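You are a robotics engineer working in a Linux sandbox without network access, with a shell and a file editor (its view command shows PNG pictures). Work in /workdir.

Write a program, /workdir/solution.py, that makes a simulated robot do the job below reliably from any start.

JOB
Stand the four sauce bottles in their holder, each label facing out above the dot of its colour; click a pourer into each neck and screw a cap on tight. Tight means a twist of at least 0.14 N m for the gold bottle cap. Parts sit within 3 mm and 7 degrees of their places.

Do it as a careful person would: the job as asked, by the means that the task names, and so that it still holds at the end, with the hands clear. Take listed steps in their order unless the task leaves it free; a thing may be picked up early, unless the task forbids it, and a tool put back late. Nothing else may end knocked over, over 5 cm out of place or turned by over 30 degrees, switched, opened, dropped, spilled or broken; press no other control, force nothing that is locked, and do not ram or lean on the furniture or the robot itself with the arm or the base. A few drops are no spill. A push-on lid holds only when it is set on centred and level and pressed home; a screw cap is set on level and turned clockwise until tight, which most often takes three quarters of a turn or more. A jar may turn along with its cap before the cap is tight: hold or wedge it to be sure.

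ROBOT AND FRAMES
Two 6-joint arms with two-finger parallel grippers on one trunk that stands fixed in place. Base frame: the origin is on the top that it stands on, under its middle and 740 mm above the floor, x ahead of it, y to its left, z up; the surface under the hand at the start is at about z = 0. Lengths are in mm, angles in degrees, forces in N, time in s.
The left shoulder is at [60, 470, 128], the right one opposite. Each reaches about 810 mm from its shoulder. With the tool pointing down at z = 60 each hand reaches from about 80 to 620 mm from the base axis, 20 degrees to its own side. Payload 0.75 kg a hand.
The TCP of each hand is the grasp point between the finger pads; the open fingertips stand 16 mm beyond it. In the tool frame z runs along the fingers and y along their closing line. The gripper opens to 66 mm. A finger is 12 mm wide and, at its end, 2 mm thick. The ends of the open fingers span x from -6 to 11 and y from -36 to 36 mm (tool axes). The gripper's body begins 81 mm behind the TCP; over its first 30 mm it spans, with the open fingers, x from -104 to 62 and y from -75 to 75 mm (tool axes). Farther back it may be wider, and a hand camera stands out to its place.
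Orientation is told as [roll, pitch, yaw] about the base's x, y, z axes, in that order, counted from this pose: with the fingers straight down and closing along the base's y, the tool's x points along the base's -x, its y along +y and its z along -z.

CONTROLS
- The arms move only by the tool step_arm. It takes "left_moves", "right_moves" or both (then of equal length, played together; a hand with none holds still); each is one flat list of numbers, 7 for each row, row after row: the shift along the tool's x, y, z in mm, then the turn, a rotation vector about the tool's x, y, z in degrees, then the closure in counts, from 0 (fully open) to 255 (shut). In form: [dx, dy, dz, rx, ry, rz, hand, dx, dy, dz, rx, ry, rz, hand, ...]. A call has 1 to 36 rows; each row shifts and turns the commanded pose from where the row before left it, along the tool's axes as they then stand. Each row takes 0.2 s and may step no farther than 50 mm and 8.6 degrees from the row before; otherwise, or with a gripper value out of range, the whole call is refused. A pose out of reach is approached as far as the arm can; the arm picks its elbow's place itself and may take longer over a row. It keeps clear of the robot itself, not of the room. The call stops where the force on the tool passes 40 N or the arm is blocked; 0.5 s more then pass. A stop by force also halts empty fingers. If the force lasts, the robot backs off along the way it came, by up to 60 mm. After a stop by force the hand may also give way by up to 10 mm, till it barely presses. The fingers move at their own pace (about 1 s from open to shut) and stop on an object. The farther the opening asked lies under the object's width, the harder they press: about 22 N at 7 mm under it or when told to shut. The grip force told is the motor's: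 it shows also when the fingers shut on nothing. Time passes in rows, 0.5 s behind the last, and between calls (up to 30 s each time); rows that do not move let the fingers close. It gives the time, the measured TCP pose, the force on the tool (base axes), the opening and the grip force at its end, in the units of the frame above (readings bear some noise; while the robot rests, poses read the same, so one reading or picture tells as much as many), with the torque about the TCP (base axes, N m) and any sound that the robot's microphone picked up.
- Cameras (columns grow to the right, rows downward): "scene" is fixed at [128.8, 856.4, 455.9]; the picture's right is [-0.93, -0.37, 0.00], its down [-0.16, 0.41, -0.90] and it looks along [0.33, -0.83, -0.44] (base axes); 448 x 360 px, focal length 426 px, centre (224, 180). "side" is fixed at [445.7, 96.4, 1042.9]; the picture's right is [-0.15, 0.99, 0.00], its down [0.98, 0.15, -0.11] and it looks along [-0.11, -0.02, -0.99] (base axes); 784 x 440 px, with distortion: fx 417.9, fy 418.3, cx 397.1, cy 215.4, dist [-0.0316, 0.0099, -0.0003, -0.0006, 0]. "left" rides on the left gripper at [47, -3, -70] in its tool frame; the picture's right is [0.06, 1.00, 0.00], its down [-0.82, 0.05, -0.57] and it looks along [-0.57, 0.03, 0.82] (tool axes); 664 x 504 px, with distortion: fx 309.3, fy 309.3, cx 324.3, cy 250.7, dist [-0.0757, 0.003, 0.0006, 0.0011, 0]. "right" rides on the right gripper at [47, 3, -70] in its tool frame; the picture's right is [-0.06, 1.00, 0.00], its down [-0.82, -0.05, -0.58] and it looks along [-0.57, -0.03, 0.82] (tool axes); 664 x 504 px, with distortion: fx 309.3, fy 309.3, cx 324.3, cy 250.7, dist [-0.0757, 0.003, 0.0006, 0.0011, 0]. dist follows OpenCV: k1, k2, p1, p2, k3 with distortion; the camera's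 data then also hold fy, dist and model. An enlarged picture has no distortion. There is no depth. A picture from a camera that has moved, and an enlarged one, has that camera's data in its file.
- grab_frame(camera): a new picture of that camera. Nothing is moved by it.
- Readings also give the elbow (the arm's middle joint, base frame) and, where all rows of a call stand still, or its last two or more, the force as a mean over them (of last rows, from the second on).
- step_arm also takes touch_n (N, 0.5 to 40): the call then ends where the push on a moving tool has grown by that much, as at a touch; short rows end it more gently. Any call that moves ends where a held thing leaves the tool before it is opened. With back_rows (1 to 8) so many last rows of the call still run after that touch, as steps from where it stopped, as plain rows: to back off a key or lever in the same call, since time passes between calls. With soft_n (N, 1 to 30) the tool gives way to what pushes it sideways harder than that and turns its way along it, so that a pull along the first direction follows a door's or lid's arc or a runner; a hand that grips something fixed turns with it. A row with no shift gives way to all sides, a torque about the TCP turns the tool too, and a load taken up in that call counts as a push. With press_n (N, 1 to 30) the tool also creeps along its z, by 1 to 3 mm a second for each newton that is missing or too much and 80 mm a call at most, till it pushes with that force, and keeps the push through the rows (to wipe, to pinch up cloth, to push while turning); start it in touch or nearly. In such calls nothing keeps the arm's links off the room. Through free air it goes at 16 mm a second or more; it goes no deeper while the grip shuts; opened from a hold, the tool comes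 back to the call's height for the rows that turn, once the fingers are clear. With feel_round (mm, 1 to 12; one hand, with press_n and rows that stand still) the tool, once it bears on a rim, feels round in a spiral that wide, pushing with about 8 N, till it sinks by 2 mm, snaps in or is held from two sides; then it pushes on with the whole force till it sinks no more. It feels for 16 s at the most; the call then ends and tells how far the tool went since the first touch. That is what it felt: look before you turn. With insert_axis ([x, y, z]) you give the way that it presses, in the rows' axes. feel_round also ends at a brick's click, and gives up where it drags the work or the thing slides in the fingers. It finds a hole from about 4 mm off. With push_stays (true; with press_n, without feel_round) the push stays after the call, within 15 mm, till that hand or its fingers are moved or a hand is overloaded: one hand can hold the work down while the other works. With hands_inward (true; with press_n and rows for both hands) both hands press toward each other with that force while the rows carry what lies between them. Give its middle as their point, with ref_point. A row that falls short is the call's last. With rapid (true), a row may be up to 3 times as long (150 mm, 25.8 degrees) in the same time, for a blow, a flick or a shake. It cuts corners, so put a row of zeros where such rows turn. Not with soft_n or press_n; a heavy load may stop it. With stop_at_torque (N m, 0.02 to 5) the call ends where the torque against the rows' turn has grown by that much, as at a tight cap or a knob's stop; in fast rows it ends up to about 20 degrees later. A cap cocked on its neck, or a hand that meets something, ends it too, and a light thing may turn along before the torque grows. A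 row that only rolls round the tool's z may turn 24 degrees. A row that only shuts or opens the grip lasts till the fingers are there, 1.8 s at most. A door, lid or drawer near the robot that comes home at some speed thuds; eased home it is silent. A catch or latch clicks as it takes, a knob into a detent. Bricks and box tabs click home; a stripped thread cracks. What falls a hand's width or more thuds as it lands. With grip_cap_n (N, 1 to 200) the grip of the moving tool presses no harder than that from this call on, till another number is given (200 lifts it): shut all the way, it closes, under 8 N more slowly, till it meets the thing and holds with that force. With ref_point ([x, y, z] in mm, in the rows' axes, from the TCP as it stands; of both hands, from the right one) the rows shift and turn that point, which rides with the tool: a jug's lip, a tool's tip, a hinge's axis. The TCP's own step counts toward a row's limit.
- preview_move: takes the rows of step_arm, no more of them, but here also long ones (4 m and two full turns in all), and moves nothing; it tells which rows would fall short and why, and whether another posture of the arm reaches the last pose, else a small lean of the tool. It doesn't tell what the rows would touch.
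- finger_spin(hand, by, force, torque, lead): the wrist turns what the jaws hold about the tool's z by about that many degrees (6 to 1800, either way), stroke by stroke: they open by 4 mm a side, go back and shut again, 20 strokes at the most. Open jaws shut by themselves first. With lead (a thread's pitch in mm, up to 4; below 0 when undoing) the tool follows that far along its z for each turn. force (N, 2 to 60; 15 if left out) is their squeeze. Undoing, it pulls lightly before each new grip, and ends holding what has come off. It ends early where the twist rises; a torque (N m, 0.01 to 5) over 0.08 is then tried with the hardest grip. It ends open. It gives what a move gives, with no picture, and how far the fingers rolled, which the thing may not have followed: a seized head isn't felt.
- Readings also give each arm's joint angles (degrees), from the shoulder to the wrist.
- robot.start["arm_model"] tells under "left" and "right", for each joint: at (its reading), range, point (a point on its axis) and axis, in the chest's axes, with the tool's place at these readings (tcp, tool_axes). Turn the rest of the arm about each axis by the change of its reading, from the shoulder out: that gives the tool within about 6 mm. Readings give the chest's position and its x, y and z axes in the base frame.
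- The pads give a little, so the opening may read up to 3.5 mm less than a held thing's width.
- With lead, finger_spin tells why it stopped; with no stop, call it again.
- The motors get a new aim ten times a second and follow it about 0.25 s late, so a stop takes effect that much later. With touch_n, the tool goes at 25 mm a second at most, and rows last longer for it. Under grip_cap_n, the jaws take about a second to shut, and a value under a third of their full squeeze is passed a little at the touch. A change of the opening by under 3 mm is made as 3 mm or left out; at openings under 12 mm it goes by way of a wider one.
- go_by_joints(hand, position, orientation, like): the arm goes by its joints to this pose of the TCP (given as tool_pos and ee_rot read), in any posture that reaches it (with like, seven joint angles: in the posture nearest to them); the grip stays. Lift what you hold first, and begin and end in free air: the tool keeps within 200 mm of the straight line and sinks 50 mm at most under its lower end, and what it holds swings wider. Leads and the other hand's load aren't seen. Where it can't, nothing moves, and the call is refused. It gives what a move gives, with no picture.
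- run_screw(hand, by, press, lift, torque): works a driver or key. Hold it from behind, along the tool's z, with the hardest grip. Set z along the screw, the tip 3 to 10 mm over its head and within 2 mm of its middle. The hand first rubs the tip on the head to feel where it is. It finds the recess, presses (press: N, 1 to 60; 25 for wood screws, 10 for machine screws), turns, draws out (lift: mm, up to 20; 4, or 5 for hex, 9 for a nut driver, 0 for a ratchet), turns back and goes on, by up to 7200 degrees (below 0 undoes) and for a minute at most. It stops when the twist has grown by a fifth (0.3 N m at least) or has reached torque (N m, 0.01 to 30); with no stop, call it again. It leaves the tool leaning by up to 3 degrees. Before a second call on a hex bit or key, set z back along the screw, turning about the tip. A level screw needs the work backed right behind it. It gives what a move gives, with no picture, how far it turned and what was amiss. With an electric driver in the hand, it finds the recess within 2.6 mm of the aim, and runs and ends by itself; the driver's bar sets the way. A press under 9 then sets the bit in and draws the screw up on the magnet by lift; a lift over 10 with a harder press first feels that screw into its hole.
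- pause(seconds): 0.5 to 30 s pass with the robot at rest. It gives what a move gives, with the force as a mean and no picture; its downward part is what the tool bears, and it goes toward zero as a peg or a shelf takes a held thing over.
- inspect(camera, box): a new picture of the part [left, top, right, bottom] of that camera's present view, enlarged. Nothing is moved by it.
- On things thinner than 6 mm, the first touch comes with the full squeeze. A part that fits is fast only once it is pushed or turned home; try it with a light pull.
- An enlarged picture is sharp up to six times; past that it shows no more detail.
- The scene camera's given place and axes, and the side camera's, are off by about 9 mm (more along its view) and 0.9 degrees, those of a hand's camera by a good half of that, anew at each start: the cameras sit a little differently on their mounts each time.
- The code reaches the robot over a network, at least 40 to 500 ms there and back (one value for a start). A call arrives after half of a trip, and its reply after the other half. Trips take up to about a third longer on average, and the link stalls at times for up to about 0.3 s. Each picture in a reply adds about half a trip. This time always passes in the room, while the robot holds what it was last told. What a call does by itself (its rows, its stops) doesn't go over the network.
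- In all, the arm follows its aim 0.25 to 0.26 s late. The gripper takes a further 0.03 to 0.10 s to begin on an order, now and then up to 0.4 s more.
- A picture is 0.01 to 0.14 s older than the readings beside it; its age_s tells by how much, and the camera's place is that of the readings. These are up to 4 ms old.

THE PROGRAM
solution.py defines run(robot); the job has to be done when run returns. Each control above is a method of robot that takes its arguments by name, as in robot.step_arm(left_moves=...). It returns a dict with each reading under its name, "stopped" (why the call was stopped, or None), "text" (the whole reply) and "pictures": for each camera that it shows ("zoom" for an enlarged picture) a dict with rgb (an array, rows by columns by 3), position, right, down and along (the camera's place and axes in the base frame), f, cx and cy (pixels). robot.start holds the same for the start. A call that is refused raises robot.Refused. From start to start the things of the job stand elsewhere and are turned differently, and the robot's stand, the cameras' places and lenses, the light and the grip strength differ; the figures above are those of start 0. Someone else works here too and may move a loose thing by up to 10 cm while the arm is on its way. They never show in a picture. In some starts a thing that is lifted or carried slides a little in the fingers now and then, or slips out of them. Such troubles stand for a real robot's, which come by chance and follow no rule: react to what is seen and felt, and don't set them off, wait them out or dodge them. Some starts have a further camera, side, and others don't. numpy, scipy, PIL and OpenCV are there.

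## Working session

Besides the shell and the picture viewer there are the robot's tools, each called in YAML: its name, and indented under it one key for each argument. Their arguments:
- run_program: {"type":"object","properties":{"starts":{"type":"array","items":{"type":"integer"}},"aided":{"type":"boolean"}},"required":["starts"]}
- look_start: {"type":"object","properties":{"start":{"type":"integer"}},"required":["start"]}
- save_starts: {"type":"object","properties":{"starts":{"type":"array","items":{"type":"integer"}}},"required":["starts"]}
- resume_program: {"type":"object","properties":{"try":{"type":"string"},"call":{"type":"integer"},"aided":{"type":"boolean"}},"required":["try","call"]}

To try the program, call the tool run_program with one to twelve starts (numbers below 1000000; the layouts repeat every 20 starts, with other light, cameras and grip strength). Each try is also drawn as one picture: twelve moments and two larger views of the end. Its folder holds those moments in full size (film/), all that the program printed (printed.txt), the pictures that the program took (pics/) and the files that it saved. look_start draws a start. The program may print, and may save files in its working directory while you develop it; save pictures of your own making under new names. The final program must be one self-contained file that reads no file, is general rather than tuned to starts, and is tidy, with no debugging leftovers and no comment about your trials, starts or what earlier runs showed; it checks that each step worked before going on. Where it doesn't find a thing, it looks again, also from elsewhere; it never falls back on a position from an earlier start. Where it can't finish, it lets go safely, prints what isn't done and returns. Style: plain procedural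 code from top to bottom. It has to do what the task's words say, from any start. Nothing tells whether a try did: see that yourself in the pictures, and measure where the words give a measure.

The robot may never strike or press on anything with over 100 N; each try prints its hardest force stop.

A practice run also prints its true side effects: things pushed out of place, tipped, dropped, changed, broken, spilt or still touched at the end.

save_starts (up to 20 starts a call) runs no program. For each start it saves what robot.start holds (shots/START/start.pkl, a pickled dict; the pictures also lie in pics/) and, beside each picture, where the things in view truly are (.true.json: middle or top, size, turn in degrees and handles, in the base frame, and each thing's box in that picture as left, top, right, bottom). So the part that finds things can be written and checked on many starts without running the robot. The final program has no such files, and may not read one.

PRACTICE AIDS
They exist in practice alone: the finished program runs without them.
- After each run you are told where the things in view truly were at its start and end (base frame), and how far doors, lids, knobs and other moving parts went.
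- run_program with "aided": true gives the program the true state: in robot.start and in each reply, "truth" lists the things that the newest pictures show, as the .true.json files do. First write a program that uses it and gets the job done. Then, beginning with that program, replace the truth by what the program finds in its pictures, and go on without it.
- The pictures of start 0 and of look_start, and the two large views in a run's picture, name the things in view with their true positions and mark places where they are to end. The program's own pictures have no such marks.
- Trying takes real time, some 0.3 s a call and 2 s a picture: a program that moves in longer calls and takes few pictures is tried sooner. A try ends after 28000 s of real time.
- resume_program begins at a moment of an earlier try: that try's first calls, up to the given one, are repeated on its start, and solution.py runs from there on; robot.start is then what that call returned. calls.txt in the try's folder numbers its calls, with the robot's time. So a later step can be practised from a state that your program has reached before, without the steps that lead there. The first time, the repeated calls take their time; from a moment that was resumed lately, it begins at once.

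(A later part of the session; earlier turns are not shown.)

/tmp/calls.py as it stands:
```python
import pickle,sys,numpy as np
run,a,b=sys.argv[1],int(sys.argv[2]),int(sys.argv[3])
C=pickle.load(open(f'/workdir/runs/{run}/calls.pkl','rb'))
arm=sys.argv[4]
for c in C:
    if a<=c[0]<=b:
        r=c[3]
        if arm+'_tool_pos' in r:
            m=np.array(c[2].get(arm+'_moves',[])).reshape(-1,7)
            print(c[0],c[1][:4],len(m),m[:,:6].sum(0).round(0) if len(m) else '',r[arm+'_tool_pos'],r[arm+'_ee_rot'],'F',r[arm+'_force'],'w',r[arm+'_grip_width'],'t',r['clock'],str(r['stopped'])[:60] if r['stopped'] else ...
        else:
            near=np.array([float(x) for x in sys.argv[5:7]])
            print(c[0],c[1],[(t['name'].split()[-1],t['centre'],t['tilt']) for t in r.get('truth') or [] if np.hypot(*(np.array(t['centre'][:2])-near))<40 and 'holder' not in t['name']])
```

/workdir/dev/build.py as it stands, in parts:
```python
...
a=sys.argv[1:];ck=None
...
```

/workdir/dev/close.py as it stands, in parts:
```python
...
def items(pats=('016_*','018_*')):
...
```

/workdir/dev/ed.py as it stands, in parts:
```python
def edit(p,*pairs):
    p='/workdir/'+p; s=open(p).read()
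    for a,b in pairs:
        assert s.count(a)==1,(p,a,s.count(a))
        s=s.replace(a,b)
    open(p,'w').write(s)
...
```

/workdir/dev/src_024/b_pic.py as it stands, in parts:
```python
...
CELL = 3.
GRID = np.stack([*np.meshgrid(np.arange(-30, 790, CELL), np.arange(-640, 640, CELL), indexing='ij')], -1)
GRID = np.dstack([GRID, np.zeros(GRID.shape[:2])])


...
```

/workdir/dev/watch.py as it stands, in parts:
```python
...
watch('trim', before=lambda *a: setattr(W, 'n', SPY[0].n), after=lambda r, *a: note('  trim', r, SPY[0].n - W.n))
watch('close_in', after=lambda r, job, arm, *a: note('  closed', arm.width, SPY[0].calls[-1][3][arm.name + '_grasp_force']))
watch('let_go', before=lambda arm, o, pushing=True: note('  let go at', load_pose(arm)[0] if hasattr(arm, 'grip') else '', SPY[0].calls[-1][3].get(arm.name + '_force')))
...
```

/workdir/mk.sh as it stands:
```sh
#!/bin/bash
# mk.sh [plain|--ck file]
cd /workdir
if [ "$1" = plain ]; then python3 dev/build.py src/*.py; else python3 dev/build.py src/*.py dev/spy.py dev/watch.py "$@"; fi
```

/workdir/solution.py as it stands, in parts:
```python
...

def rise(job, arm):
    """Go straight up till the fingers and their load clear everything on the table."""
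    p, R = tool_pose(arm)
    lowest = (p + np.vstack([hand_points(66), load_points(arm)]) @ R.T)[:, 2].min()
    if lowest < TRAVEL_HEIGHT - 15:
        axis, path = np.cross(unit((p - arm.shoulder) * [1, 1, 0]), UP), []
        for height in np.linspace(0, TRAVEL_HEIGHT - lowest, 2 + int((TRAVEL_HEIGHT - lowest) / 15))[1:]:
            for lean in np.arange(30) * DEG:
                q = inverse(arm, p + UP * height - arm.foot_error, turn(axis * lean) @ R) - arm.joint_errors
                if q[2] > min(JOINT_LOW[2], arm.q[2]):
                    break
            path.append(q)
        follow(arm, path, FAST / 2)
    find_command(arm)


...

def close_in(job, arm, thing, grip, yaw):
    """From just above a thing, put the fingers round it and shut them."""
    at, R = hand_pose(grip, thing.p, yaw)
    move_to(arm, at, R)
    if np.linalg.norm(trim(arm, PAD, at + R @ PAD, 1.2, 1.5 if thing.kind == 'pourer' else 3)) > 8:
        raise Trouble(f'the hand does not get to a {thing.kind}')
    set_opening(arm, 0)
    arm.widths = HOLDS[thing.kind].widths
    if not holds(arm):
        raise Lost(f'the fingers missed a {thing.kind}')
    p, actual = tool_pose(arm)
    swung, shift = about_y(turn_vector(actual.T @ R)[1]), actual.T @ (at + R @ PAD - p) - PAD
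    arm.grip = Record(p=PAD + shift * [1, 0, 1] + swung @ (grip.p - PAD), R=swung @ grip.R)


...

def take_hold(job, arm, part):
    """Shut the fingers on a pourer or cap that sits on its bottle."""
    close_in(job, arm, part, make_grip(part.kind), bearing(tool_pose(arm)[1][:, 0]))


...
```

```bash
cd /workdir && cat src/d2_see.py; ./mk.sh plain; python3 - <<'E'
import ast,re,collections
s=open('/workdir/solution.py').read()
t=ast.parse(s)
names=[]
for n in t.body:
    if isinstance(n,(ast.FunctionDef,ast.ClassDef)): names.append(n.name)
    elif isinstance(n,ast.Assign):
        for x in ast.walk(n.targets[0]):
            if isinstance(x,ast.Name): names.append(x.id)
    elif isinstance(n,(ast.Import,ast.ImportFrom)):
        names+= [a.asname or a.name for a in n.names]
used=collections.Counter(x.id for x in ast.walk(t) if isinstance(x,ast.Name) and isinstance(x.ctx,ast.Load))
print('unused',[n for n in names if not used[n]])
print('dups',[n for n,c in collections.Counter(names).items() if c>1])
for f in t.body:
    if isinstance(f,ast.FunctionDef):
        loads={x.id for x in ast.walk(f) if isinstance(x,ast.Name) and isinstance(x.ctx,ast.Load)}
        st={x.id for x in ast.walk(f) if isinstance(x,ast.Name) and isinstance(x.ctx,ast.Store)}|{a.arg for a in f.args.args}
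        u=[x for x in st-loads if x!='_']
        if u: print(f.name,u)
print(len(s.splitlines()), max(map(len,s.splitlines())))
E
grep -n "force stop\|40 N\|force" runs/031_start171/say.txt | cut -c1-250 | head
```

```text
# ---------------------------------------------------------------- finding the parts

def spot_leaflet(views):
    """The leaflet tent, by the white front of its footprint."""
    plan, best = votes(views, 2, is_white) - votes(views, 2, is_table), (.6, None, None)
    for yaw in np.arange(-45, 46, 1.5) * DEG:
        x, y = stencil(85, CELL, yaw)
        inner, outer = ((x > -rim) & (x < 100) & (abs(y) < LEAFLET_HALF + rim) for rim in (0, 18))
        score = stands_out(plan, inner & ((x < 18) | (abs(y) > LEAFLET_HALF - 18)), outer & ~inner)
        if score.max() > best[0]:
            best = score.max(), GRID.reshape(-1, 3)[score.argmax()], yaw
    return [] if best[1] is None else [make_thing('leaflet', *best[1:])]


def spot_walls(views):
    """Bounds for the hands: the table's far edge, and a little way beyond either side."""
    table = votes(views, 0, is_table) > .6
    return [make_thing('wall', heading(yaw) * (np.percentile((table * (GRID @ heading(yaw))).max(axis), 80) + beyond + 200), yaw)
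            for yaw, axis, beyond in ((0, 0, 0), (np.pi / 2, 1, 80), (-np.pi / 2, 1, 80))]


def steepest(views, point):
    return sorted((view for view in views if shows(view, point)), key=lambda view: apart(view.p, point))[:3]


def confirm_part(views, kind, p):
    """The part that stands near p, if one of the steepest views shows its outline."""
    views = steepest(views, p + UP * SHAPES[kind][-1][3])
    fits = [fit for fit in (seek_part(view, kind, p, 15) for view in views) if fit and fit.score > CLEAR_MATCH[kind]]
    if not fits:
        return None
    fit = max(fits, key=lambda fit: fit.score - apart(fit.view.p, p) / 1000)
    part = make_thing(kind, fit.p, bottle_yaw(views, fit.p) if kind == 'bottle' else 0.)
    part.score = fit.score
    return part


def likely_places(views):
    """The score, kind and place of whatever may be a part, the likeliest first.

    A part is where no view sees through to the table and many views show its colour.
    """
    def solid(*heights):
        return np.min([np.clip(1 - votes(views, height, is_table) / .5, 0, 1) for height in heights], 0)

    radius = np.hypot(*stencil(22, CELL))
    within = (GRID[..., 0] > 40) & (abs(GRID[..., 1]) < 610) & (np.hypot(GRID[..., 0] - 60, abs(GRID[..., 1]) - 470) < 760)
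    plans = [('bottle', solid(25, 50, 75), 17, 33, 45), ('bottle', solid(12, 32), 17, 54, 66),
             ('cap', np.minimum(votes(views, 12, is_gold), votes(views, 26, is_gold)) * solid(16), 13, 22, 30),
             ('pourer', votes(views, 11, is_white) * solid(11), 11, 17, 24)]
    places = []
    for kind, plan, core, near, far in plans:
        score = cv2.GaussianBlur(stands_out(plan, radius < core, (radius > near) & (radius < far)), (0, 0), .8)
        peaks = (score >= cv2.dilate(score, (radius < near).astype('u1'))) & (score > .2) & within
        places += [(value, kind, p) for value, p in zip(score[peaks], GRID[peaks])]
    return sorted(places, key=lambda place: -place[0])


# ---------------------------------------------------------------- fallen parts

# What shows of each part, as round or square sections about its middle: half width, power, bottom, top.
BODIES = {'bottle': [(19, 6, -47, 24), (13, 2, 37, 52)], 'cap': [(16.3, 2, -16, 16)],
          'pourer': [(9.2, 2, -11.5, -2.5), (13, 2, -2.5, -.5), (5.9, 2, -.5, 11.5)]}
# The tilts in degrees at which each part can rest, with the height of its middle.
RESTS = {'bottle': {0: 52., 90: 21.5}, 'cap': {0: 16., 90: 16.3, 180: 16.},
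         'pourer': {0: 11.5, 63: 12.5, 117: 11., 180: 11.5}}


def silhouette(kind, R, distance, cell):
    """The cells that a part covers, seen from this far along z."""
    mask = np.zeros((91, 91), 'u1')
    for half, power, low, high in BODIES[kind]:
        points = np.vstack([contour(half, power, 24)[0] + UP * height for height in (low, high)]) @ R.T
        flat = points[:, 1::-1] * distance / (distance - points[:, 2:]) / cell + 45
        cv2.fillConvexPoly(mask, cv2.convexHull((16 * flat).astype('i4')), 1, shift=4)
    return mask


def fit_silhouettes(view, kind, middle, reach, poses):
    """For each yaw and tilt, how well a part's silhouette stands out from the table, and where on the line of sight."""
    cell, axes = SHAPES[kind][-1][3] / 50, swing(UP, unit(view.p - middle))
    x, y = stencil(45 + int(reach / cell), cell)
    grid = middle + np.dstack([x, y, 0 * x]) @ axes.T
    rgb = sample(view.rgb, project(view, grid))
    plan, scores, places = np.where(np.isfinite(rgb[..., 1]), ~is_table(rgb), .5), [], []
    for yaw, tilt in poses:
        inner = silhouette(kind, axes.T @ about_z(yaw) @ about_y(tilt * DEG), np.linalg.norm(view.p - middle), cell)
        score = stands_out(plan, inner > 0, cv2.dilate(inner, np.ones((11, 11), 'u1')) > 0)[45:-45, 45:-45]
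        scores.append(score.max())
        places.append(grid[45:-45, 45:-45].reshape(-1, 3)[score.argmax()])
    return np.array(scores), np.array(places)


def shows_hole(view, kind, p):
    """How clearly a view shows the hole at the upper end of a pourer or cap that stands near p."""
    hole = circle(3.3, 23, 20, DIM) if kind == 'pourer' else circle(13.6, 32, 40, DIM)
    places = p * [1, 1, 0] + np.array(list(product(np.arange(-5, 6) / 2, np.arange(-5, 6) / 2, (0,))))
    return match(shrunk(view, p), lambda eye: [hole], places, np.eye(3)).max()


def ribbing(view, middle, yaw):
    """How ribbed the half of a lying cap is that points toward yaw."""
    angles = np.linspace(-.9, .9, 70)[:, None, None]
    strip = 16.3 * (np.cos(angles) * UP + np.sin(angles) * heading(yaw + np.pi / 2)) + np.outer(range(6, 12), heading(yaw))
    shade = np.log(sample(view.rgb, project(view, middle + strip))[..., 1])
    return np.nan_to_num(abs(np.diff(shade.mean(1), 2)).mean())


def tell_rest(views, kind, p, step):
    """How well the best pose for a part near p fits these views, and its place, yaw (to step degrees) and tilt."""
    if not views:
        return 0., p, 0., 0
    middle, size = p + UP * min(RESTS[kind].values()), SHAPES[kind][-1][3]
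    poses = [(yaw * DEG, tilt) for tilt in RESTS[kind] for yaw in range(0, 360 if tilt % 180 else 90, max(step, 23 * (tilt % 180 == 0)))]
    fits = [fit_silhouettes(view, kind, middle, 10 + size / 4, poses) for view in views]
    scores = np.mean([fit[0] for fit in fits], 0)
    yaw, tilt = poses[scores.argmax()]
    rays = [fit[1][scores.argmax()] - view.p for fit, view in zip(fits, views)]
    middles = [view.p + ray * (RESTS[kind][tilt] - view.p[2]) / ray[2] for ray, view in zip(rays, views)]
    if kind != 'bottle':
        if np.mean([shows_hole(view, kind, middle) for view, middle in zip(views, middles)]) > .5:
            tilt = 180 if kind == 'cap' else 0
        elif tilt % 180 == 0:
            tilt = 0 if kind == 'cap' else 180
        elif kind == 'cap':
            yaw = max(yaw, yaw + np.pi, key=lambda yaw: sum(ribbing(*seen, yaw) for seen in zip(views, middles)))
    return scores.max(), np.mean(middles, 0) * [1, 1, 0], yaw, tilt


def examine(job, kind, p):
    """Look closely at a place from three sides; gives the part that stands or lies there, or None."""
    arm = min(job.arms, key=lambda arm: apart(arm.shoulder, p))
    views = [look_down(job, arm, p + UP * 20, 290, ROUND_FROM_FRONT, aside, slant, 1.3 * SHAPES[kind][-1][3])
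             for aside, slant in ((-.7, 0), (0, .7), (.7, 0))]
    views = [view for view in views if view]
    score, p, yaw, tilt = tell_rest(views, kind, p, 6)
    if score < .6:
        return None
    if tilt == 0:
        return confirm_part(views, kind, p)
    part = make_thing('fallen ' + kind, p, yaw)
    part.upright, part.tilt, part.height, part.round = kind, tilt, RESTS[kind][tilt], tilt == 180
    return part


# ---------------------------------------------------------------- colours and labels

COLOURS = ('brown', 'red', 'yellow', 'blue')
# For each colour: the sauce's red and blue tint against the table, and the way its dot's red, green and blue differ from the wood's.
SAUCE_TINTS = np.array([[.45, -.05], [1.1, .15], [.35, -1.35], [.15, .5]])
DOT_CONTRASTS = unit(np.array([[-.38, -.42, -.26], [.17, -.58, -.19], [.31, .36, -.41], [-.94, -.41, .49]]))


def sharpness(job, eye, point, out, spare):
    """How well an upright face at this point shows from an eye, in pixels for each mm of its height."""
    return 309 * max((eye - point) @ out, 0) / np.sum((eye - point) ** 2) * in_sight(job, eye, point[None], spare)


def weigh_dot(job, views, dot, out, look_closer):
    """How much of each colour a dot on the holder's side shows; a closer picture may be added to the views for it."""
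    patch = dot + np.array([np.cross(UP, out) * along + UP * height
                            for along, height in product((-3, 0, 3, -20, -17, 17, 20), (-2, 0, 2))])

    def worth(eye):
        return sharpness(job, eye, dot, out, job.holder)

    def quality(view):
        return worth(view.p) * view.f[0] / 309 * shows(view, patch)

    if look_closer and max(map(quality, views)) < .2:
        views.extend(filter(None, [look_sideways(job, dot, 110, worth)]))
    shown = [np.log(sample(view.rgb, project(view, patch)[None])[0]) for view in views if quality(view) > .12]
    contrasts = [np.median(colours[:9], 0) - np.median(colours[9:], 0) for colours in shown]
    return DOT_CONTRASTS @ np.median(contrasts, 0) if shown else np.zeros(4)


def read_dots(job, views):
    """Turn the holder's yaw so that its dots are on its -y side, and give each slot its colour."""
    holder = job.holder
    for look_closer, yaw in product((False, True), (holder.yaw, holder.yaw + np.pi)):
        out = heading(yaw - np.pi / 2)
        weights = np.array([weigh_dot(job, views, holder.p + heading(yaw) * x + out * HOLDER_HALF[1] + UP * 16, out, look_closer)
                            for x in POCKETS])
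        seen = weights.max(1) > .2
        if len(set(weights[seen].argmax(1))) == seen.sum() >= 4 - look_closer:
            holder.yaw = yaw
            order = max(permutations(range(4)), key=lambda order: weights[range(4), order].sum())
            job.slots = [Record(x=x, colour=colour, parts={}, done=[]) for x, colour in zip(POCKETS, order)]
            return
    raise Trouble('the dots on the holder could not be read')


def bottle_faces(bottle):
    """The middle and the outward direction of each face, beginning with its -y side."""
    return [(bottle.p + out * 21.5 + UP * 53, out) for out in (heading(bottle.yaw + k * np.pi / 2) for k in (-1, 0, 1, 2))]


def weigh_faces(job, view, bottle):
    """Add to each face what this view tells for its bearing the label: lines of print, or none."""
    down, across = stencil(50, .5)
    for k, (middle, out) in enumerate(bottle_faces(bottle)):
        if sharpness(job, view.p, middle, out, bottle) > .2:
            face = sample(view.rgb, project(view, middle - UP * down[..., None] + np.cross(UP, out) * across[..., None]))
            fine, coarse = (cv2.GaussianBlur(face[:, 32:69, 1].mean(1), (1, 0), 0, sigmaY=size).ravel() for size in (1.5, 4))
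            bottle.faces[k] += np.nan_to_num(np.clip(np.log10(np.std((fine - coarse)[12:-8]) / .018), -.6, .6))


def sauce_tint(view, p):
    """The red and blue tint of the most colourful part of a bottle."""
    across = unit(np.cross(UP, view.p - p))
    points = p + np.array([across * side + UP * height for side, height in product(range(-14, 15, 2), range(20, 72, 2))])
    tint = np.column_stack(tints(sample(view.rgb, project(view, points)[None])[0]))
    strength = np.linalg.norm(tint, axis=1)
    return np.median(tint[strength >= np.nanpercentile(strength, 75)], 0)


def tint_misses(bottle):
    """How far a bottle's tint is from that of each colour."""
    return np.linalg.norm(bottle.tint - SAUCE_TINTS, axis=1)


def label_is_known(bottle):
    return np.diff(np.sort(bottle.faces))[-1] > .3


def read_label(job, bottle):
    """Look at a bottle from the side till it is clear which face bears the label, as far as it can be seen there.

    The bottle's yaw is then turned to put the label on its -y side.
    """
    eyes, misses = [], 0

    def worth(eye):
        shown = [sharpness(job, eye, middle, out, bottle) for (middle, out), weight
                 in zip(bottle_faces(bottle), bottle.faces) if weight > bottle.faces.max() - .2]
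        return sum(min(value, .5) for value in shown if value > .25) * all(apart(eye, old) > 70 for old in eyes)

    while not label_is_known(bottle) and len(eyes) < 5:
        view = look_sideways(job, bottle.p + UP * 55, 68, worth)
        if view is None:
            break
        eyes.append(view.p)
        fit = seek_part(view, 'bottle', bottle.p, 14)
        misses += fit is None
        if misses == 2:
            raise Lost('a bottle is not where it was')
        if fit and shows(view, fit.p + UP * 45):
            bottle.p, bottle.tint = fit.p, sauce_tint(view, fit.p)
            bottle.yaw += wrap(bottle_yaw([view], fit.p) - bottle.yaw, np.pi / 2)
            weigh_faces(job, view, bottle)
    face = bottle.faces.argmax()
    bottle.yaw, bottle.faces = bottle.yaw + face * np.pi / 2, np.roll(bottle.faces, -face)
unused []
dups ['GRID']
finger_outline ['eye']
rise ['job']
pourer_outline ['eye']
close_in ['job']
2054 137
167:370   step {'press_n': 28, 'feel_round': 3} roll -160 foot [260.77 -65.88 102.31] tq 0.02 w 12.00 the right tool went since the first touch: [-1.0, 0.7, -8.5] | heard: snap | stops so far: 1, the hardest at 40 N | stopped in row 10 (right hand): 
189:409   step {'press_n': 20, 'feel_round': 3} roll -160 foot [188.5  -53.3  105.13] tq -0.11 w 12.00 the right tool went since the first touch: [-0.1, -0.5, -0.9] | heard: snap | stops so far: 1, the hardest at 40 N | stopped in row 10 (right hand)
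202:427   step {'stop_at_torque': 0.25} roll 151 foot [406.55 -93.43 105.13] tq 0.06 w 31.00 stops so far: 1, the hardest at 40 N
207:435   step {'stop_at_torque': 0.25} roll 152 foot [404.83 -91.66 104.33] tq 0.02 w 31.40 stops so far: 1, the hardest at 40 N
212:442   step {'stop_at_torque': 0.25} roll 151 foot [405.55 -93.65 101.45] tq 0.07 w 31.80 stops so far: 1, the hardest at 40 N
217:450   step {'stop_at_torque': 0.25} roll -8 foot [404.86 -93.56 100.35] tq -0.03 w 31.20 stops so far: 1, the hardest at 40 N | stopped in row 18 (right hand): the torque grew by the amount asked; the commanded pose is now the measured one
218:451   step {} roll -6 foot [404.65 -93.66 100.15] tq 0.46 w 31.10 stops so far: 1, the hardest at 40 N
231:476   step {'stop_at_torque': 0.25} roll 151 foot [333.98 -81.64 104.44] tq 0.09 w 30.90 stops so far: 1, the hardest at 40 N
236:485   step {'stop_at_torque': 0.25} roll 152 foot [333.02 -78.33 106.28] tq 0.02 w 31.50 stops so far: 1, the hardest at 40 N
241:492   step {'stop_at_torque': 0.25} roll 152 foot [332.69 -80.22 100.57] tq 0.02 w 31.80 stops so far: 1, the hardest at 40 N
```

```bash
cd /workdir && awk '$1>=360 && $1<=378' runs/031_start171/say.txt | cut -c1-460; python3 /tmp/calls.py 031_start171 364 376 right 258 -62 | cut -c1-250; grep -h "press_n': 28" runs/03[1]*/say.txt runs/02[145]*/say.txt | cut -c1-300
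```

```text
360   in hand [ 1.89  0.15 29.2 ] lean 0.5 0.82 w 12.00 at [246.8  -80.12 151.72] err [ 0.1 -1.2 -0.3] tilt 2
360   locate bottle [261.16 -67.83   9.84] 0.95 err [ 0.5 -1.  -0.2] tilt 0 dyaw 0
363   in hand [ 1.82  0.14 29.34] lean 0.4 0.79 w 12.00 at [261.52 -65.73 121.66] err [-0.1 -0.9 -0.3] tilt 1
368   trim [-0.31 -0.3  -0.15] 5
369   step {'press_n': 20, 'feel_round': 3} roll -161 foot [261.26 -66.81 110.79] tq -0.01 w 12.00 the right tool went since the first touch: [-2.0, -2.5, -2.8]
370   step {'press_n': 28, 'feel_round': 3} roll -160 foot [260.77 -65.88 102.31] tq 0.02 w 12.00 the right tool went since the first touch: [-1.0, 0.7, -8.5] | heard: snap | stops so far: 1, the hardest at 40 N | stopped in row 10 (right hand): the force on the tool passed its limit at 40 N (the readings are from after the stop); the commanded pose is now the measured one
370   let go at [260.77 -65.88 102.31] [-0.60 -2.30 1.40]
373   locate pourer [260.   -68.47 104.23] 0.97 err [-0.7 -1.6 -0.8] tilt 0
373 == done [2 2 2 1] clock 843.50
373 PICK pourer left [616.78 242.98   0.  ] lean 7 cost 4
377   locate pourer [618.17 242.48  -0.  ] 1.00 err [ 3.5 -2.6 -0. ] tilt 0
364 step 4 [-1.  2.  3. -0. -0.  0.] [252.6, -65.0, 152.5] [-5.0, -2.5, -138.2] F [1.8, 0.7, 3.8] w 12.0 t 808.8   []
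365 step 4 [-0. -1. -0.  0. -0.  0.] [252.0, -65.5, 151.0] [-5.0, -2.6, -138.2] F [1.6, 1.4, 4.0] w 12.0 t 810.2   []
366 step 4 [ 1. -0. -0.  0.  0. -0.] [251.9, -65.5, 150.7] [-5.0, -2.7, -138.2] F [-1.3, -5.3, 0.3] w 12.0 t 811.7   []
367 step 4 [ 1. -0. -0.  0.  0. -0.] [251.3, -64.5, 150.6] [-5.2, -2.5, -138.2] F [1.1, 2.5, 4.6] w 12.0 t 813.2   []
368 step 4 [ 2.  1. -6. -0.  0. -0.] [252.2, -64.5, 153.2] [-5.0, -2.5, -138.1] F [-7.4, -13.1, -6.0] w 12.0 t 814.6   []
369 step 10 [0. 0. 0. 0. 0. 0.] [251.6, -64.3, 144.8] [-4.8, -1.5, -137.5] F [-1.1, -1.2, 13.9] w 12.0 t 832.5   []
370 step 10 [0. 0. 0. 0. 0. 0.] [250.6, -63.8, 136.0] [-4.2, -0.7, -137.7] F [-0.6, -2.3, 1.4] w 12.0 t 840.5 stopped in row 10 (right hand): the force on the tool passed snap []
371 step 7 [  0.   0. -38.   0.   0.   0.] [250.8, -65.5, 163.6] [-3.8, -2.2, -137.4] F [-2.0, -3.1, -6.8] w 40.0 t 842.6   []
372 go_b 0  [250.9, -65.5, 164.6] [-3.8, -2.2, -137.4] F [-2.3, -2.9, -3.2] w 40.0 t 843.5   []
373 grab_frame [('bottle', [258.0, -62.0, 62.0], 0), ('pourer', [258.0, -62.0, 117.0], 0)]
374 step 5 [ -1.  -2. -33.   0.   1.  -1.] [250.4, -65.5, 185.1] [-3.9, -2.0, -137.1] F [-0.4, -2.1, -7.3] w 40.0 t 849.9   []
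375 step 31 [ 301.  120. -145.    4.   -1.  225.] [332.7, -467.2, 307.6] [5.7, -0.1, -1.8] F [8.3, -0.2, 4.0] w 40.0 t 856.9   []
376 step 0  [332.2, -467.8, 307.6] [5.7, 0.0, -1.9] F [6.2, -0.8, 1.9] w 40.0 t 861.6   []
370   step {'press_n': 28, 'feel_round': 3} roll -160 foot [260.77 -65.88 102.31] tq 0.02 w 12.00 the right tool went since the first touch: [-1.0, 0.7, -8.5] | heard: snap | stops so far: 1, the hardest at 40 N | stopped in row 10 (right hand): the force on the tool passed its limit at 40 N (the re
280   step {'press_n': 28, 'feel_round': 3} roll -160 foot [273.7  101.03 104.11] tq 0.00 w 12.00 the left tool went since the first touch: [-2.9, 2.3, -8.7] | heard: snap | stopped in row 10 (left hand): it sank and bears again, or is held from two sides; the commanded pose is now the measured one
300   step {'press_n': 28, 'feel_round': 3} roll -161 foot [261.47 -69.43 101.33] tq -0.08 w 12.20 the right tool went since the first touch: [1.1, -3.8, -8.2] | heard: snap | stopped in row 10 (right hand): it sank and bears again, or is held from two sides; the commanded pose is now the measured o
344   step {'press_n': 28, 'feel_round': 3} roll -161 foot [188.17 -50.29 101.55] tq -0.03 w 12.20 the right tool went since the first touch: [-0.5, 1.5, -6.3] | heard: snap | stopped in row 10 (right hand): it sank and bears again, or is held from two sides; the commanded pose is now the measured o
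338   step {'press_n': 28, 'feel_round': 3} roll -161 foot [355.58 -34.77 111.71] tq 0.00 w 12.10 the right tool went since the first touch: [0.1, 1.1, -0.2]
283   step {'press_n': 28, 'feel_round': 3} roll -160 foot [376.44  29.47 125.77] tq -0.01 w 12.20 the left tool went since the first touch: [-0.5, -0.5, -0.2]
313   step {'press_n': 28, 'feel_round': 3} roll -162 foot [377.39  24.92 126.89] tq -0.03 w 12.20 the left tool went since the first touch: [0.1, -0.2, -0.1]
328   step {'press_n': 28, 'feel_round': 3} roll -160 foot [373.8   29.34 127.13] tq 0.06 w 12.20 the left tool went since the first touch: [-0.2, -0.5, 0.1]
357   step {'press_n': 28, 'feel_round': 3} roll -163 foot [373.83  30.48 127.81] tq -0.03 w 12.20 the left tool went since the first touch: [-0.1, 0.0, -0.1]
282   step {'press_n': 28, 'feel_round': 3} roll -160 foot [326.04  14.18 103.1 ] tq -0.01 w 11.90 the left tool went since the first touch: [-1.2, -0.1, -4.9] | stopped in row 10 (left hand): it sank and bears again, or is held from two sides; the commanded pose is now the measured one
```

```bash
cd /workdir && cp -r src dev/src_031 && sed -i 's/rise(job, arm)/rise(arm)/; s/close_in(job, arm,/close_in(arm,/; s/take_hold(job, arm,/take_hold(arm,/' src/*.py && sed -i "s/watch('close_in', after=lambda r, job, arm, \*a/watch('close_in', after=lambda r, arm, *a/" dev/watch.py && grep -n "rise(\|close_in(\|take_hold(" dev/t_*.py | head; python3 - <<'E'
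exec(open('/workdir/dev/ed.py').read())
edit('src/b_pic.py',("""GRID = np.stack([*np.meshgrid(np.arange(-30, 790, CELL), np.arange(-640, 640, CELL), indexing='ij')], -1)
GRID = np.dstack([GRID, np.zeros(GRID.shape[:2])])
""","""GRID = np.concatenate(np.meshgrid(np.arange(-30, 790, CELL), np.arange(-640, 640, CELL), [0.], indexing='ij'), -1)
"""))
E
./mk.sh plain; python3 - <<'E'
import ast
exec(open('/workdir/solution.py').read())
print(GRID.shape,GRID[3,4],GRID.dtype, GRID.flags['C_CONTIGUOUS'])
t=ast.parse(open('/workdir/solution.py').read())
for f in t.body:
    if isinstance(f,ast.FunctionDef):
        loads={x.id for x in ast.walk(f) if isinstance(x,ast.Name) and isinstance(x.ctx,ast.Load)}
        st={x.id for x in ast.walk(f) if isinstance(x,ast.Name) and isinstance(x.ctx,ast.Store)}|{a.arg for a in f.args.args}
        u=[x for x in st-loads if x!='_']
        if u: print(f.name,u)
E
```

```text
(274, 427, 3) [ -21. -628.    0.] float64 True
finger_outline ['eye']
pourer_outline ['eye']
```

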